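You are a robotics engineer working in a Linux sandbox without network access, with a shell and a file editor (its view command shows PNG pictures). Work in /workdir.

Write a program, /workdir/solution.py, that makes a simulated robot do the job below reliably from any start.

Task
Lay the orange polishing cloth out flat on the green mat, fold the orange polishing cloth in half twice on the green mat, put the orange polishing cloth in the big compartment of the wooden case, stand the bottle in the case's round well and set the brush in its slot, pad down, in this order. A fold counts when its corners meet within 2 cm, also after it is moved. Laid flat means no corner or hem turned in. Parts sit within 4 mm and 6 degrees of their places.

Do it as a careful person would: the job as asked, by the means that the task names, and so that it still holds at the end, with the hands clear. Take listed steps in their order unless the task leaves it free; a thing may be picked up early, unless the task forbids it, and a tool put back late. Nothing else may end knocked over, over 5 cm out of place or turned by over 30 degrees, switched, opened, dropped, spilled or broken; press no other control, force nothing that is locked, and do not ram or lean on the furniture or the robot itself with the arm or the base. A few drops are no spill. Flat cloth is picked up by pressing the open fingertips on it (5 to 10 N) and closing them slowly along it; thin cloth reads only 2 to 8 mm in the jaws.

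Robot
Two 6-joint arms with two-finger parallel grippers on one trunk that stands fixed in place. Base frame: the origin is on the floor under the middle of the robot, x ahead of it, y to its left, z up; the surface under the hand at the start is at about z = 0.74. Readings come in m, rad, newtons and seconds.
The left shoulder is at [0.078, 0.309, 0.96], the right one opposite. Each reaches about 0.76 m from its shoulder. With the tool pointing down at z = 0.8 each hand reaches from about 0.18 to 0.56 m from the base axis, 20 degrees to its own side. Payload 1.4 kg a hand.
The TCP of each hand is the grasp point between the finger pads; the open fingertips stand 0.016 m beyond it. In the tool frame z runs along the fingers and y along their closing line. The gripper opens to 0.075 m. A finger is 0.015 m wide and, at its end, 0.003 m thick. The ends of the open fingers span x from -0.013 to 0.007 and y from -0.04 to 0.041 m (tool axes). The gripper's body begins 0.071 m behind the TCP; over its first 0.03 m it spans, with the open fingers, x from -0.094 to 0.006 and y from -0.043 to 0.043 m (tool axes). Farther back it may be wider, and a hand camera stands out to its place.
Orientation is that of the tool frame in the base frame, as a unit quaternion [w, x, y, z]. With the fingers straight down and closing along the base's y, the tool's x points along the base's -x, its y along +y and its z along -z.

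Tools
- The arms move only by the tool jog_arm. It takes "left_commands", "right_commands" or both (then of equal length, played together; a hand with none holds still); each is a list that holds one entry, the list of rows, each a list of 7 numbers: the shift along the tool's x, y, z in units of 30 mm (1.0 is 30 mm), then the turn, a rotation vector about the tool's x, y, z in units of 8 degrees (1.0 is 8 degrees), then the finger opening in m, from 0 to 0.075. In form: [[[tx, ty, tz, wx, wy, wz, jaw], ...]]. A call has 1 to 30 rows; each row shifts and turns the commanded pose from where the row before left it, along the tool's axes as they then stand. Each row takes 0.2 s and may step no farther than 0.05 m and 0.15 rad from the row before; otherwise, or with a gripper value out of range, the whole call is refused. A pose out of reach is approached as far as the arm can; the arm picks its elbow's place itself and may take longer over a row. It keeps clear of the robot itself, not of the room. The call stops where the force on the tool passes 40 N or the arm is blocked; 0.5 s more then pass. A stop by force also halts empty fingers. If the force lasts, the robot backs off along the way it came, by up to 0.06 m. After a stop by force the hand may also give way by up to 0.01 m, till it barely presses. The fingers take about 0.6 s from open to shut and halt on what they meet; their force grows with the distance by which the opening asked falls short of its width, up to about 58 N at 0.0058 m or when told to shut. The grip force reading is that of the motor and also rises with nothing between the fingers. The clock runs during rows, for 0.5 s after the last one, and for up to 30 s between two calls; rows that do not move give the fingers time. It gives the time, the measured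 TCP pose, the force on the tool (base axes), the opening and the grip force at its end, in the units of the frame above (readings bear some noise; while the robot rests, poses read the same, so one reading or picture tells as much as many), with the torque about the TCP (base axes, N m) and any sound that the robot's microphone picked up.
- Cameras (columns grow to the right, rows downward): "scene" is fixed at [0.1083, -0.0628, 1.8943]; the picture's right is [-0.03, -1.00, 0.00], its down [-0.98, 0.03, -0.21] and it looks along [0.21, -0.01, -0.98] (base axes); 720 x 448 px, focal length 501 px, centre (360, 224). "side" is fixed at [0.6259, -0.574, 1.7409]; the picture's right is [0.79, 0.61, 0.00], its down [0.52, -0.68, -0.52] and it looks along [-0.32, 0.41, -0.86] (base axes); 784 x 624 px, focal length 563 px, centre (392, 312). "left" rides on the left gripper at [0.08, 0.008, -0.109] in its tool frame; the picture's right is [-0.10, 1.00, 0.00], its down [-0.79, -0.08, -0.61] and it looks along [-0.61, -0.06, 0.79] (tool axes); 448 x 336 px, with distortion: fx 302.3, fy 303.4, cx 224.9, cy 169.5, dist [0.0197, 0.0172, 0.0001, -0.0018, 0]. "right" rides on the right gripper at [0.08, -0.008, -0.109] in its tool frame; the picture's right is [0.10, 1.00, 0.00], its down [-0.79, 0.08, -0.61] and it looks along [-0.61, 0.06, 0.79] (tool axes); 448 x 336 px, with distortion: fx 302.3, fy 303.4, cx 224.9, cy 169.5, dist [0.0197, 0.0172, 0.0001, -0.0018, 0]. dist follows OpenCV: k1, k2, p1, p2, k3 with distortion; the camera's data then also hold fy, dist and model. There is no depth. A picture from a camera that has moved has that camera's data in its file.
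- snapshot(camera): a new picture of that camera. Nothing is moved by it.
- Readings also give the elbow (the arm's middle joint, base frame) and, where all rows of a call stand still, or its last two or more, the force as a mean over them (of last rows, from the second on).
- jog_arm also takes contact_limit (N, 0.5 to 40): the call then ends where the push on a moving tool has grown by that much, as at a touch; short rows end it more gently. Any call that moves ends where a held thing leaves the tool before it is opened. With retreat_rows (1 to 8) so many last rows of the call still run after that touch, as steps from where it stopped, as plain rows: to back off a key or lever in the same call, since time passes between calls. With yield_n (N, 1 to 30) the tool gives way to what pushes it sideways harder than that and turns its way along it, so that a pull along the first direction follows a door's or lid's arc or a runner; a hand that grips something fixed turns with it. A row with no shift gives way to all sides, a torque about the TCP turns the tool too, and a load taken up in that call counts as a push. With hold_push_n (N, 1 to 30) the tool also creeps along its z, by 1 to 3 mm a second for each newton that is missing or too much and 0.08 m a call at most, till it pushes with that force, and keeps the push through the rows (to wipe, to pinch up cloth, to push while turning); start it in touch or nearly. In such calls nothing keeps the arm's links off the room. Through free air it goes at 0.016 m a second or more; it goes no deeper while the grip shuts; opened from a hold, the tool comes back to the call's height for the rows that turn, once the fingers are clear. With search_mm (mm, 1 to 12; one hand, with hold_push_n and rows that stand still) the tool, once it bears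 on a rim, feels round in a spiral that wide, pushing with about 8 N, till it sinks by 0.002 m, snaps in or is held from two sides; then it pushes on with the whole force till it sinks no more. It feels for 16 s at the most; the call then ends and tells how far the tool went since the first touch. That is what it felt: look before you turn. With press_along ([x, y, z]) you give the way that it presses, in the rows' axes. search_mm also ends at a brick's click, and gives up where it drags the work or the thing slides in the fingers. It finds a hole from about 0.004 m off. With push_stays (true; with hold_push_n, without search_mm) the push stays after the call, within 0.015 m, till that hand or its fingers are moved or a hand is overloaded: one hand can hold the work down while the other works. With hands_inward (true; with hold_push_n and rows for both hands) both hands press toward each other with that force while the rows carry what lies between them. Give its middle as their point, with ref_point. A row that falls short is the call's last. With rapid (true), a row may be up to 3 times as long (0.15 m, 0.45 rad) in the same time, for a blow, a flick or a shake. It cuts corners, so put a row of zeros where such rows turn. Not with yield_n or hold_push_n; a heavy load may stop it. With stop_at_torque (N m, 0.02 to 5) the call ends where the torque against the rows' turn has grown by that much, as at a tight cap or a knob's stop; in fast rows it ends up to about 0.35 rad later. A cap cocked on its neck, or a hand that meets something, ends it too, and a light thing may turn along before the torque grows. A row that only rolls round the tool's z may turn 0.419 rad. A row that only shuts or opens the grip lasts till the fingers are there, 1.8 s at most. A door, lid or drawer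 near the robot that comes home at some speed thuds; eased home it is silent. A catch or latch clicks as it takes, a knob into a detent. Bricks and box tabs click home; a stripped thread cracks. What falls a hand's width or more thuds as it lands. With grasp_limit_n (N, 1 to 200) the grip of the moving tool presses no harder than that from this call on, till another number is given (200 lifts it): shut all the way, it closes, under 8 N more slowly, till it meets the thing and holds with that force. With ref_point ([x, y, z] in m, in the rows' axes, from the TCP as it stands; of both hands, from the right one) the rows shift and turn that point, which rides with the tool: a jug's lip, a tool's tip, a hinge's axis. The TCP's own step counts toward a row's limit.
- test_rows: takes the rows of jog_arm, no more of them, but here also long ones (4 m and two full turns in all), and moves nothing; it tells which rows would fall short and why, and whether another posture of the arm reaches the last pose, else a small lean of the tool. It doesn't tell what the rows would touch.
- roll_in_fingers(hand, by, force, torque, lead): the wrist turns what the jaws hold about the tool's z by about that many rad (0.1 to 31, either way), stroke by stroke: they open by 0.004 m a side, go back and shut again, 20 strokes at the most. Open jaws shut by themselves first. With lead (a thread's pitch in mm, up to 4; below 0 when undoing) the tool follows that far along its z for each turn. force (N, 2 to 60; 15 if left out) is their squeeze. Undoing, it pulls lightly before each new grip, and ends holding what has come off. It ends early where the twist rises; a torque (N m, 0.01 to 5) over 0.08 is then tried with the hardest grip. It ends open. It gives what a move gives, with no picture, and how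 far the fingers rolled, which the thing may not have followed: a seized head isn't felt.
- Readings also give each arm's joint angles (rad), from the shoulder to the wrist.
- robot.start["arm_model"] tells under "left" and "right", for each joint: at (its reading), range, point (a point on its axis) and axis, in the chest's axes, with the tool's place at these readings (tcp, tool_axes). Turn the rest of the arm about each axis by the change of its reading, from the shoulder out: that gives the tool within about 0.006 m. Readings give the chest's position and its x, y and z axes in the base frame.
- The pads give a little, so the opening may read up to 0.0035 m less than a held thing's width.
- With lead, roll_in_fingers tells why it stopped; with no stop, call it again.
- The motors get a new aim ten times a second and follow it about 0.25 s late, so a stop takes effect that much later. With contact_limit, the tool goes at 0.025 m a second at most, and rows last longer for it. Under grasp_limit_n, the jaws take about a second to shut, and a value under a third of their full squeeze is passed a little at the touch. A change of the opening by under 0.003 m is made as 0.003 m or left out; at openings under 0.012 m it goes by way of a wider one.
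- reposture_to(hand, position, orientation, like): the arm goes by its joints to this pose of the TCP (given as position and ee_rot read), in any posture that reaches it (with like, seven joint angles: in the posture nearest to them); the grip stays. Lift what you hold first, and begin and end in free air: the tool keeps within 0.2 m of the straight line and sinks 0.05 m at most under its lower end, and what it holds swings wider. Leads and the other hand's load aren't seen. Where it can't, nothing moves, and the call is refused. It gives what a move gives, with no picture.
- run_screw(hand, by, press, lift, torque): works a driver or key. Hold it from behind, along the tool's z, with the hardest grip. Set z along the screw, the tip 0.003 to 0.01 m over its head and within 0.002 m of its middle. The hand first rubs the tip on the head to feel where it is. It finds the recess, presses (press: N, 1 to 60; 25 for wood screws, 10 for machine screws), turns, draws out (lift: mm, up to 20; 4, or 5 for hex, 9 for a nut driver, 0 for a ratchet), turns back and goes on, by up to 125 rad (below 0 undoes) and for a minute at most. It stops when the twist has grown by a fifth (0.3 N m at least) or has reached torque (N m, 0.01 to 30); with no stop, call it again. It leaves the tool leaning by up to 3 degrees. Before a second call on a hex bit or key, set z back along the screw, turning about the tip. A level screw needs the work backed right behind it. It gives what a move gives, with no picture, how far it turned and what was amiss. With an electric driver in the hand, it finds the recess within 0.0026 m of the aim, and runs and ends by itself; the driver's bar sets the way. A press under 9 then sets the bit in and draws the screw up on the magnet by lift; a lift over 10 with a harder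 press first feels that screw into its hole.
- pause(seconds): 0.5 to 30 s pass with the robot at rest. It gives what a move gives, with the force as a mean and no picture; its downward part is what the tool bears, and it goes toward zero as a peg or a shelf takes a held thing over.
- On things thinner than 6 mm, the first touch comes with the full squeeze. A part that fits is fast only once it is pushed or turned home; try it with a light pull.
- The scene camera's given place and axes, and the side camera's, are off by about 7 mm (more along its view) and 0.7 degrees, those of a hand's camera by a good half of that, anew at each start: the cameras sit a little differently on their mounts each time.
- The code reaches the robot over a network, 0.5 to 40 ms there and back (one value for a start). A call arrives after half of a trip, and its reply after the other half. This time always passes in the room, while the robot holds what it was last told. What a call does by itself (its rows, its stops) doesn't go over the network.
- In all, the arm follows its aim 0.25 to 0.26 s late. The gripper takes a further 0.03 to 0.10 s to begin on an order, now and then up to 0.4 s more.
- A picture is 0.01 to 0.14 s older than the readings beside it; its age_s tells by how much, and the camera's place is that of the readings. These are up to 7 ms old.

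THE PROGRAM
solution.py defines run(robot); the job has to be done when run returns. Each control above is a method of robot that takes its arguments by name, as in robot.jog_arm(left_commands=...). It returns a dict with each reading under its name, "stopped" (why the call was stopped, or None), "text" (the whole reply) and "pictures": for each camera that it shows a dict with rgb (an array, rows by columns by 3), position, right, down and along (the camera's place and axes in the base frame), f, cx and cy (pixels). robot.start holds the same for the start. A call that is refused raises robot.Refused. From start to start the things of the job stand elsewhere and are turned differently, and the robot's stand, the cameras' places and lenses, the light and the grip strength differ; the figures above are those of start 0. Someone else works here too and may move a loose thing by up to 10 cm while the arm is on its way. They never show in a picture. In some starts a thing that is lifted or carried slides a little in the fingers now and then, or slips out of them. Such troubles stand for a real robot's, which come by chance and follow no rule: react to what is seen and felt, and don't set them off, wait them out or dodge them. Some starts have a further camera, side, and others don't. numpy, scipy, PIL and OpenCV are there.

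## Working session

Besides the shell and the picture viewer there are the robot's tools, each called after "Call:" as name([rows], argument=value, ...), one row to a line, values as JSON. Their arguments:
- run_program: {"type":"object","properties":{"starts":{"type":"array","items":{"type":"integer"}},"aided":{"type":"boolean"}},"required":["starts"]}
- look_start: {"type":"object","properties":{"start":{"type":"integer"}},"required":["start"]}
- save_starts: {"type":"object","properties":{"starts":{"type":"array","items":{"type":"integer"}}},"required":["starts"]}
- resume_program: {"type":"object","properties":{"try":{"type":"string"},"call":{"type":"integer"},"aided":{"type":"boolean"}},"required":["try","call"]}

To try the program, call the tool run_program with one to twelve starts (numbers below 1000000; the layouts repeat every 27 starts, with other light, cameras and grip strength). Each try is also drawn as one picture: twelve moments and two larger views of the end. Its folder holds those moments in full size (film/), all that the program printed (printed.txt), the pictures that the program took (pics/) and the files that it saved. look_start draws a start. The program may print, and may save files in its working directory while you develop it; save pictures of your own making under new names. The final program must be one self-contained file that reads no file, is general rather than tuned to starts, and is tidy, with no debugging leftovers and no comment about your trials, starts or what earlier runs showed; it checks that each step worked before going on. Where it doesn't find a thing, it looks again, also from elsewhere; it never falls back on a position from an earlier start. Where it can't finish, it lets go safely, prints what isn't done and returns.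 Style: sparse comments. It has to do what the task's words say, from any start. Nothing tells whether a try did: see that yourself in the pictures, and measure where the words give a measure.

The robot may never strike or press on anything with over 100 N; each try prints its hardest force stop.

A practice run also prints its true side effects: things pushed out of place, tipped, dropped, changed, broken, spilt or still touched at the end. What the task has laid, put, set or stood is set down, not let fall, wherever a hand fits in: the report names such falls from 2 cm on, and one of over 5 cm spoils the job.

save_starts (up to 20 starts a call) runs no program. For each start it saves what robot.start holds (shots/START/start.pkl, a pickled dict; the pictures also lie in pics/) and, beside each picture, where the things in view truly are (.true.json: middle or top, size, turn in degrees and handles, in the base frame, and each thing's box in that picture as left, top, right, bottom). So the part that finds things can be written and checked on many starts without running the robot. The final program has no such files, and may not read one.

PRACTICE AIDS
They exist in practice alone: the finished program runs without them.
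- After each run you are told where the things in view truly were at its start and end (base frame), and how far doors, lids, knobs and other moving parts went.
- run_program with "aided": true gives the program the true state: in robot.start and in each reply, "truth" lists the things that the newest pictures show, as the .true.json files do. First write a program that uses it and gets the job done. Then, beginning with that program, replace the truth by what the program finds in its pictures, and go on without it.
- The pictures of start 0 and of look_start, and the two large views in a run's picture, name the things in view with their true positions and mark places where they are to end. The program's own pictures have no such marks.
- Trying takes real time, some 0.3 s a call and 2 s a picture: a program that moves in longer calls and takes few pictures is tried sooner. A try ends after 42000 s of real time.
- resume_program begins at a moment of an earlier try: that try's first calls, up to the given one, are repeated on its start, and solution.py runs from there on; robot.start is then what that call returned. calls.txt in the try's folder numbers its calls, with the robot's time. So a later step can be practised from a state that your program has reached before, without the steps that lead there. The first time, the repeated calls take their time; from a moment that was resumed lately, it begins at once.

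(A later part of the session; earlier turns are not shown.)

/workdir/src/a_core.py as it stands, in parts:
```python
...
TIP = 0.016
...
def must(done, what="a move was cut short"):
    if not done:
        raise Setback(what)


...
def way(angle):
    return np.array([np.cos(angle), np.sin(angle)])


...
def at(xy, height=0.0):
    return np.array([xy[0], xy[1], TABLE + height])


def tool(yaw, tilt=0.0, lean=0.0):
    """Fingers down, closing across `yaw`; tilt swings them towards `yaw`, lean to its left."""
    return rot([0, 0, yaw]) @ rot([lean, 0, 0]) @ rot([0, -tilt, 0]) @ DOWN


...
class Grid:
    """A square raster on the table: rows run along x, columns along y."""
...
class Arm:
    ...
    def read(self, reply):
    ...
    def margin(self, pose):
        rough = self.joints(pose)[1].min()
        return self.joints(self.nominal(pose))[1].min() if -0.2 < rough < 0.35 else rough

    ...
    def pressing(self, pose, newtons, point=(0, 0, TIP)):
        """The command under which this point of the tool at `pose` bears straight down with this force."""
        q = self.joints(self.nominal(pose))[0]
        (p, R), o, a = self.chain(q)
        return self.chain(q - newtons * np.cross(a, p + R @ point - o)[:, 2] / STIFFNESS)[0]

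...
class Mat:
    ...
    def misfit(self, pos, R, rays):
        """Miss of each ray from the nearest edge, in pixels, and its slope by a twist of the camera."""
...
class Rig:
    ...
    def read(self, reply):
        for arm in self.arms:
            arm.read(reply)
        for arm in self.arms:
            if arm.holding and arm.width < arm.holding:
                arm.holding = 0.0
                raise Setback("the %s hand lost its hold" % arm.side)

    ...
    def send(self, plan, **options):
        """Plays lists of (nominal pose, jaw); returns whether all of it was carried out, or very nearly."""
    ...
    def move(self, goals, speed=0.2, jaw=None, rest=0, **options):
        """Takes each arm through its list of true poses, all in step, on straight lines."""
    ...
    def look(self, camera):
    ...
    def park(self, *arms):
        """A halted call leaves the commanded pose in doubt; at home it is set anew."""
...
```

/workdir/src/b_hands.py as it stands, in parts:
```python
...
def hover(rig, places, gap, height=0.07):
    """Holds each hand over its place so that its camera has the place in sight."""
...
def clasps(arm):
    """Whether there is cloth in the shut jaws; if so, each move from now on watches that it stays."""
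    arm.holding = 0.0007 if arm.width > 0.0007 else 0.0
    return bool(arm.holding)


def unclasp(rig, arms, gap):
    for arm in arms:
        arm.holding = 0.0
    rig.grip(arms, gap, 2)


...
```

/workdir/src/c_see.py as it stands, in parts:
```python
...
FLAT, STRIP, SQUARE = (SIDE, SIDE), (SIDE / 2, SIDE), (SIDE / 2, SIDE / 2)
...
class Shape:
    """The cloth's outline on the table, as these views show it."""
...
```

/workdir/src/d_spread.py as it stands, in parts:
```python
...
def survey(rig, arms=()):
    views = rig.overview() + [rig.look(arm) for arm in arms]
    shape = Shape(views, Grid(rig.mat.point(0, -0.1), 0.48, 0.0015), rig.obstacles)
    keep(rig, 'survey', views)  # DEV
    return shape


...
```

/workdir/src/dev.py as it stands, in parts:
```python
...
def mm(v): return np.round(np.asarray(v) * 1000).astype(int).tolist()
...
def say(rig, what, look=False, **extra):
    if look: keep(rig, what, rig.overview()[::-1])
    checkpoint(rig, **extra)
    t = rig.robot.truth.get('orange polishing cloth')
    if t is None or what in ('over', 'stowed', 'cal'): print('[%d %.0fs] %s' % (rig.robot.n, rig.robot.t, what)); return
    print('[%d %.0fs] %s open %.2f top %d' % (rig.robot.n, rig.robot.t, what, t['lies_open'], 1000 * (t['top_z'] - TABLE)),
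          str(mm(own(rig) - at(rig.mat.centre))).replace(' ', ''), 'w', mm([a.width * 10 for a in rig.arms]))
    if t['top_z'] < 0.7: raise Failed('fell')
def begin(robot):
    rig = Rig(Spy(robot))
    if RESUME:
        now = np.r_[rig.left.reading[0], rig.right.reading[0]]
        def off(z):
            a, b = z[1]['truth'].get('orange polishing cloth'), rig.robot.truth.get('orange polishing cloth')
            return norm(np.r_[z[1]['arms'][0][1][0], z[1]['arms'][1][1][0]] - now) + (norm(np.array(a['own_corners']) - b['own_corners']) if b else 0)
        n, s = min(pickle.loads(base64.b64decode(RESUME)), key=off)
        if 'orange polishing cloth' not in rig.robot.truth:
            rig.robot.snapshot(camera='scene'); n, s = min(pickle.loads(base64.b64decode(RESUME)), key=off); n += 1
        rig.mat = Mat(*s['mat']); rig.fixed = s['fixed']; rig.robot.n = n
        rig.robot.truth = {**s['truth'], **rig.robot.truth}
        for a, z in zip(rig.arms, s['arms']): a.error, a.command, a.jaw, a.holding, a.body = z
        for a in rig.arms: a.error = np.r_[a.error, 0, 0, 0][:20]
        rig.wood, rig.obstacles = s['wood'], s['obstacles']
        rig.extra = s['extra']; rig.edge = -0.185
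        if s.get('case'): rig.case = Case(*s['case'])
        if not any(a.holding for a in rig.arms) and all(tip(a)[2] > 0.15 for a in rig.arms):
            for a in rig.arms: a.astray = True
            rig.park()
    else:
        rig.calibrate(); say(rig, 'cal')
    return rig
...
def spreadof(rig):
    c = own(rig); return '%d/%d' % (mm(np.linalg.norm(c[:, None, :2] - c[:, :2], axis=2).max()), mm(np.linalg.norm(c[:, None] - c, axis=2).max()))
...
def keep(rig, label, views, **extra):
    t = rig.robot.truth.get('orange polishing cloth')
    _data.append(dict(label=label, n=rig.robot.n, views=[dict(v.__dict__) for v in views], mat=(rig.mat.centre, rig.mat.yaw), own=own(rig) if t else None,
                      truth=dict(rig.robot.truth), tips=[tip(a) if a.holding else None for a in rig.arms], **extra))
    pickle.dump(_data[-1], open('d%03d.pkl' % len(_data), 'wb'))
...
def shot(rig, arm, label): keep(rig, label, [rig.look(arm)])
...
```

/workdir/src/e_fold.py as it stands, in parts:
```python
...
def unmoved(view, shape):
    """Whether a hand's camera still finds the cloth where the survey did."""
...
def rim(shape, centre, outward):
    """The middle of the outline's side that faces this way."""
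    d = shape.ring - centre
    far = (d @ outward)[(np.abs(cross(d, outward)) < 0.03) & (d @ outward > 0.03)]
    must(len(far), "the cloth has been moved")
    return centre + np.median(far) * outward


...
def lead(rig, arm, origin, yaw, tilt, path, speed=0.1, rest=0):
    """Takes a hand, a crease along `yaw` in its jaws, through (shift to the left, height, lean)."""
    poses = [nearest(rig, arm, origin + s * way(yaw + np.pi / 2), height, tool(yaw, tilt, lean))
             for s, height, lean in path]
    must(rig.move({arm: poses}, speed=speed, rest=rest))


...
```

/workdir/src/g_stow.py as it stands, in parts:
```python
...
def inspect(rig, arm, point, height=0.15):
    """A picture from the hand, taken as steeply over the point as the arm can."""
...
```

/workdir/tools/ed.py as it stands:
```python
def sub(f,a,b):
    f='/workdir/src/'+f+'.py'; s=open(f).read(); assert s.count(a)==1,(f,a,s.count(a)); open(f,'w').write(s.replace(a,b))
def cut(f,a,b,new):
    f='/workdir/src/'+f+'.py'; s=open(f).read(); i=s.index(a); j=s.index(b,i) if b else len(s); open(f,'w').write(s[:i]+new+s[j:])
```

```bash
cd /workdir && cat src/b_hands.py
```

```text
# ---------------------------------------------------------------- fingertips on the table

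POINT = np.array([0.005, 0, TIP])
HULL = np.array([[0.115, 0.03, -0.085], [0.115, -0.03, -0.085], [-0.094, 0.043, -0.071],
                 [-0.094, -0.043, -0.071], [0.006, 0.043, -0.071], [0.006, -0.043, -0.071]])
BALLS = np.array([[-0.01, 0, -0.035, 0.028], [-0.045, 0, -0.1, 0.055], [-0.045, 0, -0.165, 0.067],
                  [-0.05, 0, -0.23, 0.065], [0.085, 0, -0.11, 0.035]])
ROLL = 1.8
GAP = 0.046
LIGHT = 0.3


def tipped(xy, height, R):
    """The pose that puts the fingertips at this place."""
    return at(xy, height) - R @ POINT, R


def tip(arm):
    p, R = arm.pose
    return p + R @ POINT - at([0, 0])


def facing(R):
    """The yaw of an orientation, whatever its lean."""
    axis = np.cross(R[:, 2], -UP)
    upright = rot(unit(axis) * np.arctan2(norm(axis), -R[2, 2])) @ R
    return heading(-upright[:, 0])


def clearance(rig, pose):
    """How far the gripper's body and camera keep off the table, the things on it and the trunk."""
    p, R = pose
    hull = p + HULL @ R.T - at([0, 0])
    gaps = hull[:, 2]
    for centre, half, top in rig.obstacles:
        gaps = np.minimum(gaps, np.maximum((np.abs(hull[:, :2] - centre) - half).max(1) - 0.012, hull[:, 2] - top))
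    wrist, lens = p + R @ WRIST, p + R @ BALLS[4, :3]
    return np.array([gaps.min() - 0.008, max(wrist[0] - 0.22, wrist[2] - 1.03),
                     max(lens[0] - 0.2, lens[2] - 0.93, abs(lens[1]) - 0.38)])


def clear(rig, pose):
    return clearance(rig, pose).min() > 0


def apart(poses):
    """The gap between the two hands."""
    sets = []
    for arm, (p, R) in poses.items():
        pivots = arm.chain(arm.joints((p, R))[0])[1]
        sets.append((np.vstack([p + BALLS[:, :3] @ R.T, pivots[3], (pivots[2] + pivots[3]) / 2]),
                     np.r_[BALLS[:, 3], 0.053, 0.045]))
    (a, ra), (b, rb) = sets
    return (np.linalg.norm(a[:, None] - b, axis=2) - ra[:, None] - rb).min()


def rollable(arm, xy, yaw):
    return arm.bearing(xy) + np.clip(wrap(yaw - arm.bearing(xy)), -ROLL, ROLL)


def reach(rig, arm, xy, height, yaw, least=0.0, skew=0.0):
    """Fingertips at this place, leaning by `least` or as much more as is needed; `skew` keeps the wrist to its side."""
    out = arm.bearing(xy) - arm.sign * skew
    axis = np.array([np.sin(out), -np.cos(out), 0])
    upright, best = tool(rollable(arm, xy, yaw)), None
    for tilt in np.r_[np.arange(least, 1.45, 0.04), np.arange(least - 0.04, -0.6, -0.04)]:
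        pose = tipped(xy, height, rot(tilt * axis) @ upright)
        margin = arm.margin(pose) if clear(rig, pose) else -9
        if margin > 0.12:
            return pose
        if best is None or margin > best[0]:
            best = margin, pose
    return best[1]


def nearest(rig, arm, xy, height, R, beside=None):
    """Fingertips at this place, the tool turned from R no more than joints, trunk and the other hand's pose demand."""
    ideal = tipped(xy, height, R)
    shift, turned = arm.nominal(ideal)[0] - ideal[0], arm.nominal(ideal)[1]

    def misses(change):
        pose = tipped(xy, height, rot(change) @ R)
        room = apart({arm: pose, rig.other(arm): beside}) - 0.03 if beside else 0
        slack = arm.joints((pose[0] + shift, rot(change) @ turned))[1] - 0.12
        return np.r_[change * [1, 1, 1.5], 15 * np.minimum(np.r_[slack, 6 * clearance(rig, pose), 6 * room], 0)]

    return tipped(xy, height, rot(least_squares(misses, np.zeros(3), xtol=1e-3).x) @ R)


def carry(rig, paths, speed=0.2, least=0.3, skew=0.0, **options):
    """Takes fingertips through waypoints (x, y, height, yaw); `least` and `skew` hold for both hands, or come in pairs."""
    least, skew = (dict(zip(rig.arms, np.broadcast_to(value, 2))) for value in (least, skew))
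    last = {arm: np.r_[arm.aim[0] + arm.aim[1] @ POINT - at([0, 0]), facing(arm.aim[1])] for arm in paths}
    tilt = {arm: np.arccos(min(1, -arm.aim[1][2, 2])) for arm in paths}
    goals = {arm: [] for arm in paths}
    for i in range(max(len(path) for path in paths.values())):
        ends = {arm: np.array(path[min(i, len(path) - 1)], float) for arm, path in paths.items()}
        for arm in paths:
            for w in (last[arm], ends[arm]):
                w[3] = rollable(arm, w, w[3])
        count = max(max(norm(ends[a][:3] - last[a][:3]) / (0.2 * speed), abs(ends[a][3] - last[a][3]) / 0.11)
                    for a in paths)
        count = max(1, int(np.ceil(count)))
        for arm, k in product(paths, range(count)):
            w = last[arm] + (ends[arm] - last[arm]) * (k + 1) / count
            tilt[arm] += np.clip(least[arm] - tilt[arm], -0.07, 0.07)
            goals[arm].append(reach(rig, arm, w[:2], w[2], w[3], tilt[arm], skew[arm]))
        last = ends
    return rig.move(goals, speed=0.21, **options)


def pinch_tool(rig, arm, xy, ridge, slack=0.7, least=0.0, beside=None, flips=(0, np.pi)):
    """An orientation that sets both fingertips down, about `ridge` running between them, or None."""
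    out, other = arm.bearing(xy), rig.other(arm)
    options = product(flips, np.linspace(-slack, slack, 2 * int(slack / 0.1) + 1), np.arange(least, 0.66, 0.05))
    options = sorted(options, key=lambda o: 2 * abs(o[1]) + 1.2 * o[2] + 0.3 * abs(wrap(ridge + o[0] + o[1] - out)))
    for (margin, room), (flip, turn, tilt) in product(((0.1, 0.04), (0.1, 0.015), (0.04, 0.015)), options):
        yaw = ridge + flip + turn
        if abs(wrap(yaw - out)) < ROLL + 0.15 * (len(flips) == 1):
            R = tool(yaw, tilt * np.sign(np.cos(yaw - out)))
            low = tipped(xy, 0, R)
            if (arm.margin(low) > margin and arm.margin(tipped(xy, 0.03, R)) > margin - 0.02 and clear(rig, low)
                    and apart({arm: low, other: beside or other.aim}) > room):
                return R
    return None


def hover(rig, places, gap, height=0.07):
    """Holds each hand over its place so that its camera has the place in sight."""
    poses = {}
    for arm, (xy, R) in places.items():
        sight = R @ unit([-0.36, 0, 1])
        p = at(xy) - R @ arm.lens
        poses[arm] = p + sight * (TABLE + height - (p + R @ POINT)[2]) / sight[2], R
        if arm.margin(poses[arm]) < 0.02 or not clear(rig, poses[arm]):
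            poses[arm] = reach(rig, arm, xy, height, facing(R), np.arccos(min(1, -R[2, 2])))
    return rig.swing(poses, jaw=gap)


def pinch(rig, places, gap=GAP, push=6.0, floor=0.0, ease=0.0):
    """Each arm presses its open fingertips on the cloth at its (xy, orientation) and shuts them.
    At the opening `ease` they stop pressing: the ridge then stands, and stays in their middle."""
    def bear(steps):
        rig.send({arm: [(arm.pressing(tipped(xy, floor, R), force), jaw) for force, jaw in steps]
                  for arm, (xy, R) in places.items()})

    down = {arm: [tipped(xy, floor + h, R) for h in (0.03, 0.008)] for arm, (xy, R) in places.items()}
    if not rig.move(down, speed=0.12, jaw=gap):
        return None
    bear([(force, gap) for force in np.linspace(0, push, 4)])
    if ease:
        bear([(push, jaw) for jaw in np.linspace(gap, ease, int((gap - ease) / 0.005) + 1)[1:]] + [(LIGHT, ease)] * 3)
        bear([(LIGHT, jaw) for jaw in np.linspace(ease, 0, 5)[1:]])
    else:
        rig.grip(list(places), 0, 4)
    rig.move({arm: tipped(xy, floor + 0.015, R) for arm, (xy, R) in places.items()}, speed=0.1)
    return all([clasps(arm) for arm in places])


def clasps(arm):
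    """Whether there is cloth in the shut jaws; if so, each move from now on watches that it stays."""
    arm.holding = 0.0007 if arm.width > 0.0007 else 0.0
    return bool(arm.holding)


def unclasp(rig, arms, gap):
    for arm in arms:
        arm.holding = 0.0
    rig.grip(arms, gap, 2)


def back_off(rig, arms):
    """Draws each hand back along its fingers and up."""
    poses = {arm: arm.aim for arm in arms if tip(arm)[2] < 0.13}
    if poses:
        rig.swing({arm: (p - 0.04 * R[:, 2] + UP * max(0.01, 0.06 - tip(arm)[2]), R) for arm, (p, R) in poses.items()})


def let_go(rig, arms, gap=0.025):
    unclasp(rig, arms, gap)
    back_off(rig, arms)


def iron(rig, places, gap=GAP + 0.004, shift=(0, 0), push=2.5):
    """Undoes a pinch: the fingertips bear lightly on the cloth and spread it as they open."""
    rig.move({arm: tipped(xy, 0.006, R) for arm, (xy, R) in places.items()}, speed=0.1)
    for arm in places:
        arm.holding = 0.0
    rig.send({arm: [(arm.pressing(tipped(xy + t * np.array(shift), 0, R), push), t * gap)
                    for t in (0, 0, 0.25, 0.5, 0.75, 1, 1)] for arm, (xy, R) in places.items()})
    rig.move({arm: [tipped(xy + shift, h, R) for h in (0.01, 0.04)] for arm, (xy, R) in places.items()}, speed=0.12)


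def stroke(rig, strokes):
    """Each arm sets its shut fingertips on the cloth and drags it along its (from, to)."""
    def along(arm, share, height):
        start, end = strokes[arm]
        return nearest(rig, arm, start + (end - start) * share, height, tools[arm])

    tools = {}
    for arm, (start, end) in strokes.items():
        far = max(start, end, key=lambda xy: norm(xy - arm.base))
        yaw = arm.bearing(far) - 1.5 * arm.sign * (norm(far - arm.base) > 0.57)
        tools[arm] = reach(rig, arm, far, 0.01, yaw, 0.3)[1]
    must(rig.swing({arm: reach(rig, arm, strokes[arm][0], 0.06, facing(R), np.arccos(-R[2, 2]))
                    for arm, R in tools.items()}, jaw=0))
    must(rig.move({arm: [along(arm, 0, height) for height in (0.03, 0.006)] for arm in tools}, speed=0.12))
    count = 1 + int(max(norm(end - start) for start, end in strokes.values()) / 0.01)
    shares = np.r_[0, 0, np.arange(1, count + 1) / count, 1]
    must(rig.send({arm: [(arm.pressing(along(arm, t, 0), 3.0), 0) for t in shares] for arm in tools}))
    rig.move({arm: [along(arm, 1, height) for height in (0.01, 0.03)] for arm in tools}, speed=0.12)
    rig.park()
```

```bash
cd /workdir && grep -l -i "scoop" src*/*.py | head -20; grep -n "^def \|\"\"\"" src/old_fold.py src_bak_127/e_fold.py src_bak_108/e_fold.py | cut -c1-190 | head -60
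```

```text
src/exp25.py
src/exp26.py
src/old_fold.py
src_bak_060/exp25.py
src_bak_060/exp26.py
src_bak_060/old_fold.py
src_bak_108/exp25.py
src_bak_108/exp26.py
src_bak_108/old_fold.py
src_bak_127/exp25.py
src_bak_127/exp26.py
src_bak_127/old_fold.py
src_bak_128/exp25.py
src_bak_128/exp26.py
src_bak_128/old_fold.py
src_bak_161/exp25.py
src_bak_161/exp26.py
src_bak_161/old_fold.py
src/old_fold.py:8:def unmoved(rig, arm, shape):
src/old_fold.py:9:    """Whether the hand's camera still finds the cloth where the survey did."""
src/old_fold.py:19:def gather(rig, shape, spots, yaw, ridge, gap, push, least=0.0, floor=0.0):
src/old_fold.py:20:    """Pinches up a ridge of the cloth at each arm's spot; `yaw` is the cloth's own."""
src/old_fold.py:37:def fold_once(rig, shape):
src/old_fold.py:38:    """Both hands lift the cloth by its middle line and lay it down with one half on the other."""
src/old_fold.py:58:def tunnel(rig, shape, xy, ridge):
src/old_fold.py:59:    """Draws both layers of a hem up into an arch under which a finger fits."""
src/old_fold.py:70:def scoop(rig, xy, ahead, depth, gap):
src/old_fold.py:71:    """Slides the left hand's lower finger under an edge and shuts the hand on it."""
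src/old_fold.py:95:def convey(rig, path, yaw, speed=0.12):
src/old_fold.py:96:    """Takes the left fingertips through (xy, height, lean), the hand leaning to the left at least that much."""
src/old_fold.py:107:def fold_twice(rig, shape):
src/old_fold.py:108:    """The left hand takes the strip's left end by its faces and lays it on the right end."""
src/old_fold.py:140:def pack(rig, shape):
src/old_fold.py:141:    """Takes the folded cloth by its crease and draws it over the case's wall into the big compartment."""
src_bak_127/e_fold.py:13:def unmoved(view, shape):
src_bak_127/e_fold.py:14:    """Whether a hand's camera still finds the cloth where the survey did."""
src_bak_127/e_fold.py:24:def pinch_middle(rig, places, gap, ease):
src_bak_127/e_fold.py:30:def fold_once(rig, shape):
src_bak_127/e_fold.py:31:    """Both hands lift the cloth by its middle line, give it a quarter turn and lay one half on the other."""
src_bak_127/e_fold.py:70:def rim(shape, centre, outward):
src_bak_127/e_fold.py:71:    """The middle of the outline's side that faces this way."""
src_bak_127/e_fold.py:78:def raise_ridge(rig, hem, crease, yaw):
src_bak_127/e_fold.py:79:    """Gets both layers of the strip's middle line into both hands. A pinch at the hems would leave the lower layer
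src_bak_127/e_fold.py:80:    behind, so the left hand only starts an arch there, and shuts on it once the right one has drawn it up."""
src_bak_127/e_fold.py:107:def fold_twice(rig, shape):
src_bak_127/e_fold.py:108:    """The left hand gets hold of the middle of the strip, lifts it and lays half on half."""
src_bak_127/e_fold.py:131:def lead(rig, origin, tail, tilt, path, speed=0.1, rest=0):
src_bak_127/e_fold.py:132:    """Takes the left hand, a crease in its jaws, through (distance towards `tail`, height, lean)."""
src_bak_127/e_fold.py:141:def lay_square(rig, tilt, extra):
src_bak_127/e_fold.py:142:    """The hems brush the mat for a stretch before the layers come to lie on each other, so none is left slack."""
src_bak_127/e_fold.py:155:def take_crease(rig, shape):
src_bak_127/e_fold.py:156:    """One finger of the left hand bears on the folded cloth while the other wedges under its second crease."""
src_bak_127/e_fold.py:187:def tidy(rig, shape):
src_bak_127/e_fold.py:191:def pack(rig, shape):
src_bak_127/e_fold.py:192:    """The cloth hangs flat from the upright hand; its tail is drawn over the bay's wall to keep all layers taut."""
src_bak_127/e_fold.py:203:def on_case(rig):
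src_bak_127/e_fold.py:204:    """The cloth in or on the case, whose wood is of its hue but darker."""
src_bak_127/e_fold.py:211:def is_packed(rig):
src_bak_127/e_fold.py:217:def fetch(rig):
src_bak_127/e_fold.py:218:    """Takes hold of the cloth if it lies in the case or on top of it."""
src_bak_127/e_fold.py:244:def advance(rig, step, shape, size):
src_bak_127/e_fold.py:245:    """Tries the step, and again if the cloth is left as it was; returns the outline that comes of it."""
src_bak_127/e_fold.py:263:def fold_and_pack(rig):
src_bak_108/e_fold.py:12:def unmoved(view, shape):
src_bak_108/e_fold.py:13:    """Whether a hand's camera still finds the cloth where the survey did."""
src_bak_108/e_fold.py:23:def pinch_middle(rig, places, gap, ease):
src_bak_108/e_fold.py:29:def fold_once(rig, shape):
src_bak_108/e_fold.py:30:    """Both hands lift the cloth by its middle line, give it a quarter turn and lay one half on the other."""
src_bak_108/e_fold.py:66:def rim(shape, centre, outward):
src_bak_108/e_fold.py:67:    """The middle of the outline's side that faces this way."""
src_bak_108/e_fold.py:74:def raise_ridge(rig, hem, crease, yaw):
src_bak_108/e_fold.py:75:    """Gets both layers of the strip's middle line into both hands. A pinch at the hems would leave the lower layer
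src_bak_108/e_fold.py:76:    behind, so the left hand only starts an arch there, and shuts on it once the right one has drawn it up."""
src_bak_108/e_fold.py:103:def fold_twice(rig, shape):
src_bak_108/e_fold.py:104:    """Both hands lift the strip by its middle line and, as one, lay half on half."""
src_bak_108/e_fold.py:146:def pack(rig, shape):
src_bak_108/e_fold.py:147:    """The left hand gets a finger under the second crease and lays the cloth in the bay, tail first."""
src_bak_108/e_fold.py:189:def on_case(rig):
```

```bash
cd /workdir && grep -n -A1 "^def \|^class \|    def " src/a_core.py src/c_see.py | grep -E 'def |class |"""' | sed -e 's/^src\/[a-z_]*.py[-:][0-9]*[-:]//' | cut -c1-170; sed -n '/^def tool/,/^def /p' src/a_core.py; sed -n '/    def pressing/,/    def /p' src/a_core.py
```

```text
class Failed(Exception):
class Setback(Failed):
    """A step went wrong in a way that another try may mend."""
def must(done, what="a move was cut short"):
def rot(v):
def rotvec(R):
def norm(v):
def unit(v):
def heading(v):
def way(angle):
def wrap(angle, period=2 * np.pi):
def at(xy, height=0.0):
def tool(yaw, tilt=0.0, lean=0.0):
    """Fingers down, closing across `yaw`; tilt swings them towards `yaw`, lean to its left."""
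def blend(a, b, t):
class View:
    """A picture with the pose of its camera."""
    def __init__(self, pic):
    def hide(self, points):
    def tones(self, pixels):
    def rays(self, uv):
    def hit(self, uv, height=0.0):
    def project(self, points):
    def sample(self, image, points, fill=0.0):
        """Values of `image` where these 3-D points (a 2-D array of them) appear."""
class Grid:
    """A square raster on the table: rows run along x, columns along y."""
    def __init__(self, centre, half, step):
    def points(self, height=0.0):
    def cell(self, xy):
    def value(self, image, xy):
class Arm:
    """Kinematics of one arm, as read from the motors and as calibrated against the mat."""
    def __init__(self, side, start):
    def read(self, reply):
    def chain(self, q, R=np.eye(3), t=np.zeros(3)):
    def joints(self, pose):
        """Joint angles for a pose, and how far each stays inside its range."""
    def true_chain(self, q):
    def true(self, pose):
        """Where the tool really is when the motors read `pose`."""
    def nominal(self, pose):
    def margin(self, pose):
    def pose(self):
    def aim(self):
    def pressing(self, pose, newtons, point=(0, 0, TIP)):
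        """The command under which this point of the tool at `pose` bears straight down with this force."""
    def bearing(self, xy):
    def camera(self, pose):
    def place(self, view):
        """Gives a hand picture the true pose of its camera."""
    def slopes(self, view):
        """The twist of the camera for a change of each part of the error."""
    def calibrate(self, views, mat):
def find_fingertips(views):
def largest(mask):
def greenness(rgb, blur=0.8):
def chroma(rgb, blur=0.7):
    """Redness, yellowness and brightness, all as logarithms."""
def mat_edge(view):
    """Sub-pixel points where the mat meets the bare table."""
class Mat:
    """The mat is the common reference of all cameras and both arms."""
    def __init__(self, centre, yaw):
    def point(self, x, y):
    def local(self, xy):
    def misfit(self, pos, R, rays):
        """Miss of each ray from the nearest edge, in pixels, and its slope by a twist of the camera."""
    def table_colour(self, views):
    def table_edge(self, views):
        """The x of the table's near edge: where the colour of the bare strip before the mat ends."""
    def align(self, view):
        """Corrects the pose of a fixed camera."""
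def find_mat(views):
class Rig:
    """Both arms and all cameras, in the frame that the mat defines."""
    def __init__(self, robot):
    def other(self, arm):
    def read(self, reply):
    def jog(self, steps, **options):
        """Plays the first steps in one call; returns how many are behind it, and why it ended early if it did."""
    def send(self, plan, **options):
        """Plays lists of (nominal pose, jaw); returns whether all of it was carried out, or very nearly."""
    def move(self, goals, speed=0.2, jaw=None, rest=0, **options):
        """Takes each arm through its list of true poses, all in step, on straight lines."""
    def swing(self, goals, jaw=None, rest=1):
        """Like move, but through free air by the joints, so that no pose on the way is out of reach."""
    def grip(self, arms, jaw, rows=1, **options):
    def look(self, camera):
    def overview(self):
    def home(self, arm, aside=0.52):
    def park(self, *arms):
        """A halted call leaves the commanded pose in doubt; at home it is set anew."""
    def survey_poses(self, arm, count):
        """Well spread poses from which the hand camera sees the edges of the mat."""
    def calibrate(self):
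def grow(mask, size):
def cloth_pixels(view, dimmest=-1.2):
    """Masks of the cloth and of the bare table or mat; everything else hides the table."""
class Corner:
    """A bend of the outline, with straight lines fitted to both its sides."""
    def __init__(self, shape, index):
def cross(a, b):
def fit_line(points):
class Shape:
    """The cloth's outline on the table, as these views show it."""
    def __init__(self, views, grid, hidden=(), height=0.001, dimmest=-1.2):
    def depth(self):
        """How far each place lies inside the outline."""
    def deepest(self, among=True):
    def box(self):
        """The four outermost points, by their signs along x and y, and how far the outline strays from their sides."""
    def misfit(self, size, curl=0.0):
        """The pose of the rectangle of this size that fits best, and the outline's greatest distance from it.
    def fits(self, size, within):
def tool(yaw, tilt=0.0, lean=0.0):
    """Fingers down, closing across `yaw`; tilt swings them towards `yaw`, lean to its left."""
    return rot([0, 0, yaw]) @ rot([lean, 0, 0]) @ rot([0, -tilt, 0]) @ DOWN


def blend(a, b, t):
    def pressing(self, pose, newtons, point=(0, 0, TIP)):
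        """The command under which this point of the tool at `pose` bears straight down with this force."""
        q = self.joints(self.nominal(pose))[0]
        (p, R), o, a = self.chain(q)
        return self.chain(q - newtons * np.cross(a, p + R @ point - o)[:, 2] / STIFFNESS)[0]

    def bearing(self, xy):
```

```bash
cd /workdir && sed -n '58,139p' src/old_fold.py | cut -c1-150; sed -n '/^def raise_ridge/,/^def lead/p' src_bak_161/e_fold.py | grep -v '# DEV'; grep -l "scoop" runs/*/log.txt runs/*/printed.txt 2>/dev/null | tr '\n' ' '
```

```text
def tunnel(rig, shape, xy, ridge):
    """Draws both layers of a hem up into an arch under which a finger fits."""
    arm = rig.left
    R = pinch_tool(rig, arm, xy, ridge, 0.3)
    if R is None or not hover(rig, {arm: (xy, R)}, OPEN) or not unmoved(rig, arm, shape):
        return False
    rig.move({arm: [tipped(xy, h, R) for h in (0.03, 0.008)]}, speed=0.12)
    rig.send({arm: [(arm.pressing(tipped(xy, 0, R), f), OPEN) for f in np.linspace(0, 18, 4)]})
    rig.grip([arm], 0.032, 7)
    return rig.move({arm: [tipped(xy, h, R) for h in (0.008, 0.05)]}, speed=0.12)


def scoop(rig, xy, ahead, depth, gap):
    """Slides the left hand's lower finger under an edge and shuts the hand on it."""
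    arm, toe = rig.left, np.array([0, gap / 2 + 0.003, TIP])

    def pose(R, advance, height):
        return at(xy + advance * way(ahead), height) - R @ toe, R

    tools = [tool(ahead + np.pi / 2 + turn, tilt, -0.85) for turn in (0, 0.15, 0.3) for tilt in (0, 0.15, 0.3)]
    R = next((R for R in tools if min(arm.margin(pose(R, s, 0)) for s in (-0.012, depth)) > 0.1), None)
    if R is None:
        print('   no scoop tool')  # DEV
        return False
    rig.swing({arm: pose(R, -0.012, 0.06)}, jaw=gap)
    rig.move({arm: [pose(R, -0.012, 0.012), pose(R, -0.01, 0.001)]}, speed=0.1, rest=1)
    keep(rig, 'scoop', [rig.look(arm)])  # DEV
    print('   toe', mm(arm.pose[0] + R @ toe - at(xy)), arm.force)  # DEV
    rig.move({arm: pose(R, depth, 0.001)}, speed=0.04, rest=1)
    keep(rig, 'scoop', [rig.look(arm)])  # DEV
    print('   toe', mm(arm.pose[0] + R @ toe - at(xy)), arm.force)  # DEV
    rig.grip([arm], 0, 3)
    keep(rig, 'scoop', [rig.look(arm)])  # DEV
    arm.holding = 0.0007 if arm.width > 0.0007 else 0.0
    return arm.width > 0.0015


def convey(rig, path, yaw, speed=0.12):
    """Takes the left fingertips through (xy, height, lean), the hand leaning to the left at least that much."""
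    arm, poses = rig.left, []
    for xy, height, lean in path:
        out = arm.bearing(xy)
        options = [tipped(xy, height, rot(tilt * np.array([np.sin(out), -np.cos(out), 0])) @ tool(yaw, 0, -lean))
                   for tilt in np.arange(0, 1.0, 0.04)]
        poses.append(next((p for p in options if arm.margin(p) > 0.13), options[-1]))
    print('   convey', np.round([np.arccos(-R[2, 2]) for _, R in poses], 2))  # DEV
    return rig.move({arm: poses}, speed=speed)


def fold_twice(rig, shape):
    """The left hand takes the strip's left end by its faces and lays it on the right end."""
    arm, mat = rig.left, rig.mat
    centre, yaw, _ = shape.misfit(STRIP)
    left = way(yaw + np.pi / 2)
    end = centre + SIDE / 2 * left
    if not tunnel(rig, shape, end - 0.014 * left, yaw + np.pi / 2):
        return False
    say(rig, 'tunnel', True)  # DEV
    if not scoop(rig, end, yaw - np.pi / 2, 0.018, 0.03):
        return False
    say(rig, 'gripped')  # DEV
    grip = tip(arm)[:2]
    bite, aside = (end - grip) @ left, (grip - end) @ way(yaw)
    print('   bite', mm([bite, aside]))  # DEV
    convey(rig, [(grip, 0.03, 0.8), (mat.point(mat.local(grip)[0], 0.19), 0.06, 0.6)], mat.yaw)
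    shape = survey(rig)
    say(rig, 'dragged', True)  # DEV
    corners, _ = shape.box()
    goal, yaw = (corners[1, -1] + corners[-1, -1]) / 2, heading(corners[1, -1] - corners[-1, -1])
    left = way(yaw + np.pi / 2)
    print('   goal', mm(goal - mat.centre), yaw)  # DEV
    goal = goal + aside * way(yaw)
    path = [(0.18, 0.07, 0.55), (0.125, 0.09, 0.2), (0.07, 0.06, 0), (bite + 0.02, 0.03, 0), (bite + 0.005, 0.012, 0)]
    convey(rig, [(goal + s * left, height, lean) for s, height, lean in path], yaw)
    say(rig, 'down2', True)  # DEV
    arm.holding = 0.0
    rig.grip([arm], 0.02, 3)
    say(rig, 'open2')  # DEV
    convey(rig, [(goal - 0.015 * left, 0.012, 0), (goal - 0.015 * left, 0.06, 0)], yaw, 0.08)
    return True
```

```bash
cd /workdir && grep -n "^def \|DEV$" src_bak_161/e_fold.py | grep "^[0-9]*:def\|^[0-9]*:[A-Z]" | cut -c1-160; awk '/^def fold_twice/,/^def lead/' src_bak_161/e_fold.py | grep -v '# DEV'; grep -h -B3 -A1 "fold_twice \[" runs/149_*/log.txt runs/15[0-9]_*/log.txt runs/160_*/log.txt | grep -E "fold_twice|spread" | sed 's/open.*top/top/' | cut -c1-140 | head -50
```

```text
6:G2, IC = 0.046, 0.005  # DEV
7:HT, TURN, CY, SY, ST1, H0, HS = 0.4, 0.8, 0.0, -0.05, 0.003, 0.03, 0.03  # DEV
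8:BEND, RUN, TRAIL, HB, BEND2, RUN2, TRAIL2, HB2 = 0.14, 0.02, 0.095, 0.045, 0.08, 0.02, 0.1, 0.035  # DEV
11:STAGES = ()  # DEV
12:GL, EL, GUIDE, H, HL, SPAN, TR, SLOPE, TURNL, TURNR = 0.074, 0.05, 0.075, 0.06, 0.035, 0.064, 0.7, 0.3, 0.1, 0.1  # DEV
13:GP, LE2, LE3 = 0.036, 0.7, 0.7  # DEV
14:IL, TL, G1, CL, SK, SR, CX = 0.011, 0.35, 0.046, 0.55, -0.4, 0, 0.008  # DEV
17:def unmoved(view, shape):
27:def pinch_middle(rig, places, gap, ease):
35:def fold_once(rig, shape):
83:def rim(shape, centre, outward):
91:def wedge(rig, shape, centre, yaw, stack):
121:def fold_twice(rig, shape):
176:def lead(rig, arm, origin, yaw, tilt, path, speed=0.1, rest=0):
183:def lay_square(rig, yaw):
206:def pack(rig, shape):
221:def on_case(rig):
229:def is_packed(rig):
235:def fetch(rig):
255:def advance(rig, step, shape, size):
274:def fold_and_pack(rig):
def fold_twice(rig, shape):
    """The left hand lifts the middle of the strip's crease and the right one starts an arch at the hems. It then
    shuts on the ridge between the two, lifts it and lays half on half."""
    left, right = rig.arms
    centre, yaw, _ = shape.misfit(STRIP)
    across = way(yaw + np.pi / 2)

    def place(arm, shape):
        xy = rim(shape, centre, arm.sign * across) - arm.sign * (INSET if arm is right else IC) * across
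        tools = [tool(yaw - arm.sign * np.pi / 2, tilt) for tilt in np.arange(0.6, 0.29, -0.02)]
        return xy, next((R for R in tools if clear(rig, tipped(xy, 0, R))), tools[-1])

    def bear(*steps):
        must(rig.send({arm: [(arm.pressing(tipped(xy, 0, R), push), jaw) for push, jaw in own]
                       for (arm, (xy, R)), own in zip(places.items(), steps) if own}))

    places = {arm: place(arm, shape) for arm in rig.arms}
    must(all(arm.margin(tipped(xy, 0, R)) > 0.02 for arm, (xy, R) in places.items()), "the cloth is out of reach")
    left.jaw, right.jaw = G2, GL
    must(rig.swing({arm: tipped(xy, 0.04, R) for arm, (xy, R) in places.items()}))
    view = rig.look(right)
    must(unmoved(view, shape), "the cloth has been moved")
    places[right] = place(right, Shape([view], Grid(places[right][0], 0.06, 0.0005)))
    crease = places[left][0]
    must(rig.move({arm: [tipped(xy, h, R) for h in (0.03, 0.012)] for arm, (xy, R) in places.items()}, speed=0.12))
    bear([], [(push, GL) for push in (0, 3, 6, 9)])
    for gap, arch in ((G2, GL), (G2, EL), (G2 + 0.01, EL)):
        bear([(push, gap) for push in (0, 2, 5, 7)], [])
        bear([(7, jaw) for jaw in np.linspace(gap, 0.014, 7)[1:]] + [(LIGHT, jaw) for jaw in (0.014, 0.014, 0.014, 0.007, 0)],
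             [(9, jaw) for jaw in np.linspace(arch, EL, 7)[1:]])
        if left.width > FIRM:
            break
        rig.move({left: tipped(crease, 0.008, places[left][1])}, speed=0.08, jaw=gap, rest=3)
    rig.move({arm: tipped(xy, HL, R) for arm, (xy, R) in places.items()}, speed=0.08)
    must(not left.jaw and clasps(left), "the pinch missed the cloth")
    rig.grip([right], OPEN, 3)
    must(rig.move({left: nearest(rig, left, crease, H, tool(yaw - np.pi / 2, TR))}, speed=0.08))
    must(rig.move({right: [tipped(crease - SPAN * across, height, tool(yaw + np.pi / 2, 0.65))
                           for height in (HL, HS)]}, speed=0.08))
    rig.grip([right], 0, 10)
    must(clasps(right), "the right hand missed the ridge")
    unclasp(rig, [left], 0.03)
    must(rig.move({left: [tipped(crease + s * across, height, left.aim[1])
                          for s, height in ((0.03, 0.075), (0.06, 0.12))]}, speed=0.1))
    rig.park(left)
    must(right.width > FIRM + 0.0004, "the right hand has caught one layer only")
    lay_square(rig, yaw)


def lead(rig, arm, origin, yaw, tilt, path, speed=0.1, rest=0):
  setback fold_twice the pinch missed the cloth
[189 294s] fold_twice [95, 15, 66] top 28 [[-118,-112,1],[99,-100,4],[109,-91,1],[-112,-111,1]] w [252, 249]
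   spread 228/228 extents [248, 136] yaw 0.04
[323 525s] fold_twice [98, 123, 7] top 30 [[-45,-116,1],[-51,-93,10],[-32,-110,7],[-28,-110,4]] w [267, 255]
   spread 29/29 extents [129, 133] yaw -0.72
[470 760s] fold_twice [98, 63, 9] top 28 [[-52,-108,1],[-33,-92,1],[-27,-97,6],[-52,-109,1]] w [267, 252]
   spread 28/28 extents [136, 128] yaw -0.63
[339 592s] fold_twice [94, 123, 5] top 17 [[-26,-47,7],[-28,-46,1],[-16,-37,1],[-19,-44,7]] w [244, 244]
   spread 15/15 extents [124, 129] yaw -0.65
  setback fold_twice the pinch missed the cloth
[279 464s] fold_twice [100, 10, 72] top 18 [[-108,-7,3],[-103,-3,18],[129,-18,1],[142,-7,1]] w [244, 252]
   spread 250/250 extents [131, 260] yaw -0.07
[314 523s] fold_twice [96, 119, 11] top 26 [[-61,-16,1],[-53,-3,21],[-25,-4,2],[-61,-12,1]] w [237, 244]
   spread 38/38 extents [133, 139] yaw -0.70
[266 444s] fold_twice [102, 66, 9] top 27 [[-59,-115,5],[-43,-100,1],[-34,-103,5],[-62,-112,7]] w [250, 252]
   spread 29/29 extents [133, 123] yaw -0.67
[491 824s] fold_twice [92, 122, 4] top 19 [[-26,-104,1],[-30,-106,7],[-25,-108,7],[-18,-103,1]] w [240, 245]
   spread 12/14 extents [125, 129] yaw -0.73
[328 624s] fold_twice [107, 115, 10] top 38 [[-30,32,5],[-41,35,1],[2,25,3],[-26,27,4]] w [242, 255]
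   spread 44/44 extents [143, 138] yaw -0.66
[324 584s] fold_twice [97, 104, 16] top 17 [[-49,-11,2],[1,-6,1],[-34,5,1],[-35,18,2]] w [241, 244]
   spread 50/50 extents [145, 157] yaw -0.65
[525 950s] fold_twice [84, 109, 9] top 27 [[-33,18,1],[-7,10,1],[-33,-24,8],[-62,-5,8]] w [241, 246]
   spread 57/57 extents [141, 144] yaw -0.67
[339 615s] fold_twice [146, 55, 47] top 28 [[-173,-17,3],[9,-8,1],[-47,19,1],[-73,80,0]] w [241, 249]
   spread 182/182 extents [240, 137] yaw 0.21
   spread 256/256 extents [259, 124] yaw 0.02
  setback fold_twice the cloth is out of reach
[199 311s] fold_twice [72, 13, 73] top 19 [[122,-34,1],[119,-42,1],[-133,-55,6],[-129,-32,1]] w [260, 252]
   spread 256/256 extents [260, 124] yaw 0.07
```

```bash
cd /workdir && for s in 14 12 34 47 48 2 43; do echo == $s $(grep -B4 -m1 '^V' runs/166_start$s/log.txt | cut -c1-30 | tr '\n' ' '); done; sed -n '148,164p' runs/166_start14/calls.txt | cut -c1-100; cat tools/build.py; sed -n '/^def survey/,/^def /p;/^def release/,/^def /p;/^def lane/,/^def /p' src/d_spread.py src/c_see.py; grep -n "^MAT\|^SIDE\|^FLAT\|^STRIP\|^TIP\|^WRIST" src/[a-h]_*.py
```

```text
== 14 [147] tent r [108, 104] true [147 229s] pinched1 open 0.83 [150 234s] hang1 open 0.07 top [152 237s] down1 open 0.47 top V d misfit 5 [[-58,-128],[-62,
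== 12 [147] tent r [106, 104] true [147 220s] pinched1 open 0.82 [150 225s] hang1 open 0.08 top [152 229s] down1 open 0.47 top V d misfit 6 [[-53,-132],[-62,
== 34 [147] tent r [104, 107] true [147 239s] pinched1 open 0.82 [150 244s] hang1 open 0.08 top [152 248s] down1 open 0.47 top V g misfit 6 [[-61,-124],[-55,
== 47 [180] tent r [106, 105] true [180 276s] pinched1 open 0.82 [183 281s] hang1 open 0.11 top [185 285s] down1 open 0.48 top V d misfit 6 [[-55,-129],[-58,
== 48 [147] tent r [106, 106] true [147 216s] pinched1 open 0.83 [150 221s] hang1 open 0.09 top [152 225s] down1 open 0.47 top V a misfit 8 [[-41,-135],[-55,
== 2 [233] tent r [108, 105] true [233 366s] pinched1 open 0.83 [236 370s] hang1 open 0.10 top [238 374s] down1 open 0.47 top V a misfit 5 [[-57,-126],[-62,
== 43 [217] tent r [105, 106] true [217 348s] pinched1 open 0.83 [220 353s] hang1 open 0.11 top [222 358s] down1 open 0.46 top V a misfit 6 [[-58,-127],[-55,
148 230.7 s jog_arm
149 233.7 s jog_arm
150 233.7 s snapshot
151 237.3 s jog_arm
152 237.3 s snapshot
153 238.4 s jog_arm
154 239.5 s jog_arm
155 239.5 s snapshot
156 240.8 s jog_arm
157 242.1 s jog_arm
158 243.2 s jog_arm
159 246.9 s jog_arm
160 246.9 s snapshot
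161 246.9 s snapshot
162 250.6 s jog_arm
163 251.5 s jog_arm
164 252.8 s jog_arm
import sys,pickle,base64,glob
# build.py part part ... [@run:n ...]
res=[];parts=[]
for a in sys.argv[1:]:
    if a[0]=='@':
        d,n=a[1:].split(':');n=int(n)
        res.append((n,pickle.load(open(f'/workdir/runs/{d}/state.pkl','rb'))[n]))
    else: parts+=('a_core b_hands c_see d_spread e_fold f_things g_stow h_run dev'.split() if a=='ALL' else [a])
s=''.join(open(f'/workdir/src/{p}.py').read() for p in parts)
if 'dev' in parts: s+='\nRESUME = '+(repr(base64.b64encode(pickle.dumps(res))) if res else 'None')+'\n'
compile(s,'solution.py','exec')
open('/workdir/solution.py','w').write(s)
import symtable,builtins
top=symtable.symtable(s,'s','exec'); known={x.get_name() for x in top.get_symbols() if x.is_assigned() or x.is_imported() or x.is_namespace()}|set(dir(builtins))
def walk(t):
    for x in t.get_symbols():
        if x.is_global() and x.is_referenced() and x.get_name() not in known: print('UNDEFINED',x.get_name(),'in',t.get_name())
    for c in t.get_children(): walk(c)
walk(top)
import re,collections
print(*['TWICE '+k for k,v in collections.Counter(re.findall(r'^def (\w+)',s,re.M)).items() if v>1 and k not in('run','spreadof')],end='')
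def survey(rig, arms=()):
    views = rig.overview() + [rig.look(arm) for arm in arms]
    shape = Shape(views, Grid(rig.mat.point(0, -0.1), 0.48, 0.0015), rig.obstacles)
    keep(rig, 'survey', views)  # DEV
    return shape


def search(rig):
def lane(rig):
    """Where across the mat both arms work best."""
    return np.clip(-rig.mat.centre[1], -0.035, 0.035)


def inside(xy, inward, closing, gap):
def release(rig, arms):
    let_go(rig, arms)
    rig.park(*arms)


def put_down(rig):
src/a_core.py:14:MAT_HALF = np.array([0.15, 0.18])
src/a_core.py:16:TIP = 0.016
src/a_core.py:155:WRIST = np.array([-0.044, 0, -0.1663])
src/c_see.py:5:SIDE = 0.25
src/c_see.py:6:FLAT, STRIP, SQUARE = (SIDE, SIDE), (SIDE / 2, SIDE), (SIDE / 2, SIDE / 2)
```

```bash
cd /workdir && cp -r src src_bak_166 && python3 - <<'E'
exec(open('tools/ed.py').read())
sub('dev', "        for a in rig.arms: a.error = np.r_[a.error, 0, 0, 0][:20]\n", "        for a in rig.arms: a.error = np.r_[a.error, 0, 0, 0][:20]; a.holding *= not (a.holding < 0.001 and a.width > 0.015)\n")
E
cat > src/x_flip.py <<'E'


def wedge2(rig, arm, shape, centre, yaw, stack, gap=0.036, out=0.008, push=5, extra=0.0):
    outward = way(yaw + np.pi / 2)
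    inner = rim(shape, centre, outward) - (gap - out) * outward

    def closing(width, tilt, rise=0.0):
        lean = np.arcsin(min(stack / (width + 0.003), 0.55))
        R, toe = tool(yaw, tilt, -lean - extra), np.array([min(0.005, 0.04 * tilt - 0.003), -width / 2, TIP])
        return (at(inner, min(stack, np.sin(lean) * (width + 0.003)) + rise) - R @ toe, R), toe

    def bearing(width, push):
        pose, toe = closing(width, tilt)
        return arm.pressing(pose, push, toe)

    tilt = max(np.arange(0, 0.65, 0.05), key=lambda t: min(0.12, *(arm.margin(closing(w, t)[0]) for w in (gap, 0.006))))
    must(arm.margin(closing(gap, tilt)[0]) > 0.03, "the cloth is out of reach")
    must(hover(rig, {arm: (inner, tool(yaw, tilt))}, gap))
    view = rig.look(arm); keep(rig, 'f', [view])
    must(unmoved(view, shape), "the cloth has been moved")
    inner = rim(Shape([view], Grid(inner, 0.06, 0.0005), height=stack), centre, outward) - (gap - out) * outward
    must(rig.move({arm: [closing(gap, tilt, rise)[0] for rise in (0.04, 0.006)]}, speed=0.1))
    rig.send({arm: [(bearing(gap, f), gap) for f in (0, push / 2, push, push)]
              + [(bearing(width, push), width) for width in np.arange(gap - 0.004, 0.011, -0.004)]
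              + [(bearing(0.006, push), 0)] * 2})
    shot(rig, arm, 'f'); say(rig, 'shut tilt %.2f' % tilt)
    clasps(arm)
    return inner, tilt


def flip(rig, shape, aside=-0.02, **options):
    arm = rig.right
    centre, yaw, _ = shape.misfit(STRIP)
    left = way(yaw + np.pi / 2)
    centre = centre + aside * way(yaw)
    centre = (rim(shape, centre, left) + rim(shape, centre, -left)) / 2
    grip, tilt = wedge2(rig, arm, shape, centre, yaw, 0.002, **options)
    s = (grip - centre) @ left
    def both(what):
        shot(rig, arm, 'f'); shot(rig, 'side' if 'side' in rig.fixed else 'scene', 'f'); say(rig, what)
    lead(rig, arm, centre, yaw, tilt, [(s - 0.005, 0.02, 0), (s - 0.03, 0.05, 0.1)]); both('up %d' % mm(s))
    lead(rig, arm, centre, yaw, tilt, [(0.03, 0.07, 0.3), (-0.01, 0.075, 0.5)]); both('top')
    lead(rig, arm, centre, yaw, 0, [(-0.05, 0.06, 0.7), (-s + 0.015, 0.035, 0.8)]); both('over')
    lead(rig, arm, centre, yaw, 0, [(-s, 0.012, 0.8)], rest=1); both('down')
    unclasp(rig, [arm], 0.02); shot(rig, arm, 'f')
    lead(rig, arm, centre, yaw, 0, [(-s - 0.04, 0.018, 0.8), (-s - 0.05, 0.06, 0.5)], speed=0.08)
    rig.park()
    shape = survey(rig); say(rig, 'SQUARE %s' % spreadof(rig))
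    keep(rig, 'f', [inspect(rig, rig.right, at(shape.centre), 0.14)]); rig.park()
    return shape
E
cat > src/exp74.py <<'E'
def main(robot):
    global LIMIT
    LIMIT = 900
    rig = begin(robot)
    shape = survey(rig); say(rig, 'strip')
    flip(rig, shape)
E
python3 tools/build.py ALL x_flip exp74 @166_start14:152
```

```text
(no output)
```

Call:
resume_program(try="166_start14", call=159, aided=true)

```text
start 14: the program ran to its end; ended at 277 s after 31 calls; force stops 0; side effects: none; picture: runs/167_start14/film.png
truly, at the start (base frame, m): orange polishing cloth middle [0.465, -0.309, 0.757], its own corners [[0.476, -0.193, 0.741], [0.47, -0.289, 0.741], [0.515, -0.383, 0.744], [0.474, -0.254, 0.773]], 24% lying open; green mat top [0.525, -0.055, 0.74], turned -90.0 degrees; big compartment of the wooden case top [0.485, 0.298, 0.75], turned -90.0 degrees; cleaner bottle middle [0.523, 0.543, 0.789], turned -73.0 degrees; record brush middle [0.449, 0.432, 0.76], turned -81.0 degrees; cleaning job tray middle [0.485, 0.31, 0.747], turned -90.0 degrees; wooden case middle [0.485, 0.268, 0.758], turned -90.0 degrees
truly, at the end (base frame, m): orange polishing cloth middle [0.437, -0.031, 0.743], its own corners [[0.368, 0.069, 0.742], [0.378, -0.152, 0.75], [0.381, -0.153, 0.741], [0.374, 0.07, 0.741]], 49% lying open; green mat top [0.525, -0.055, 0.74], turned -90.0 degrees; big compartment of the wooden case top [0.485, 0.298, 0.75], turned -90.0 degrees; cleaner bottle middle [0.523, 0.543, 0.789], turned -73.0 degrees; record brush middle [0.449, 0.432, 0.76], turned -81.0 degrees; cleaning job tray middle [0.485, 0.31, 0.747], turned -90.0 degrees; wooden case middle [0.485, 0.268, 0.758], turned -90.0 degrees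; channel one fader middle [0.484, -0.698, 0.789], slid to 0.0 (shut 0.0, open 0.07); channel two fader middle [0.481, -0.728, 0.789], slid to 0.008 (shut 0.0, open 0.07); channel three fader middle [0.466, -0.755, 0.789], slid to 0.004 (shut 0.0, open 0.07); channel four fader middle [0.451, -0.781, 0.789], slid to 0.0 (shut 0.0, open 0.07)
truly, parts that move: channel one fader slides from 0 (shut) to 70 (open) mm: 0 at the start, 0 to 0 on the way, 0 at the end; channel two fader slides from 0 (shut) to 70 (open) mm: 8 at the start, 8 to 8 on the way, 8 at the end; channel three fader slides from 0 (shut) to 70 (open) mm: 4 at the start, 4 to 4 on the way, 4 at the end; channel four fader slides from 0 (shut) to 70 (open) mm: 0 at the start, 0 to 0 on the way, 0 at the end; channel five fader slides from 0 (shut) to 70 (open) mm: 8 at the start, 8 to 8 on the way, 8 at the end; channel six fader slides from 0 (shut) to 70 (open) mm: 4 at the start, 4 to 4 on the way, 4 at the end; effect fader slides from 0 (shut) to 70 (open) mm: 0 at the start, 0 to 0 on the way, 0 at the end
```

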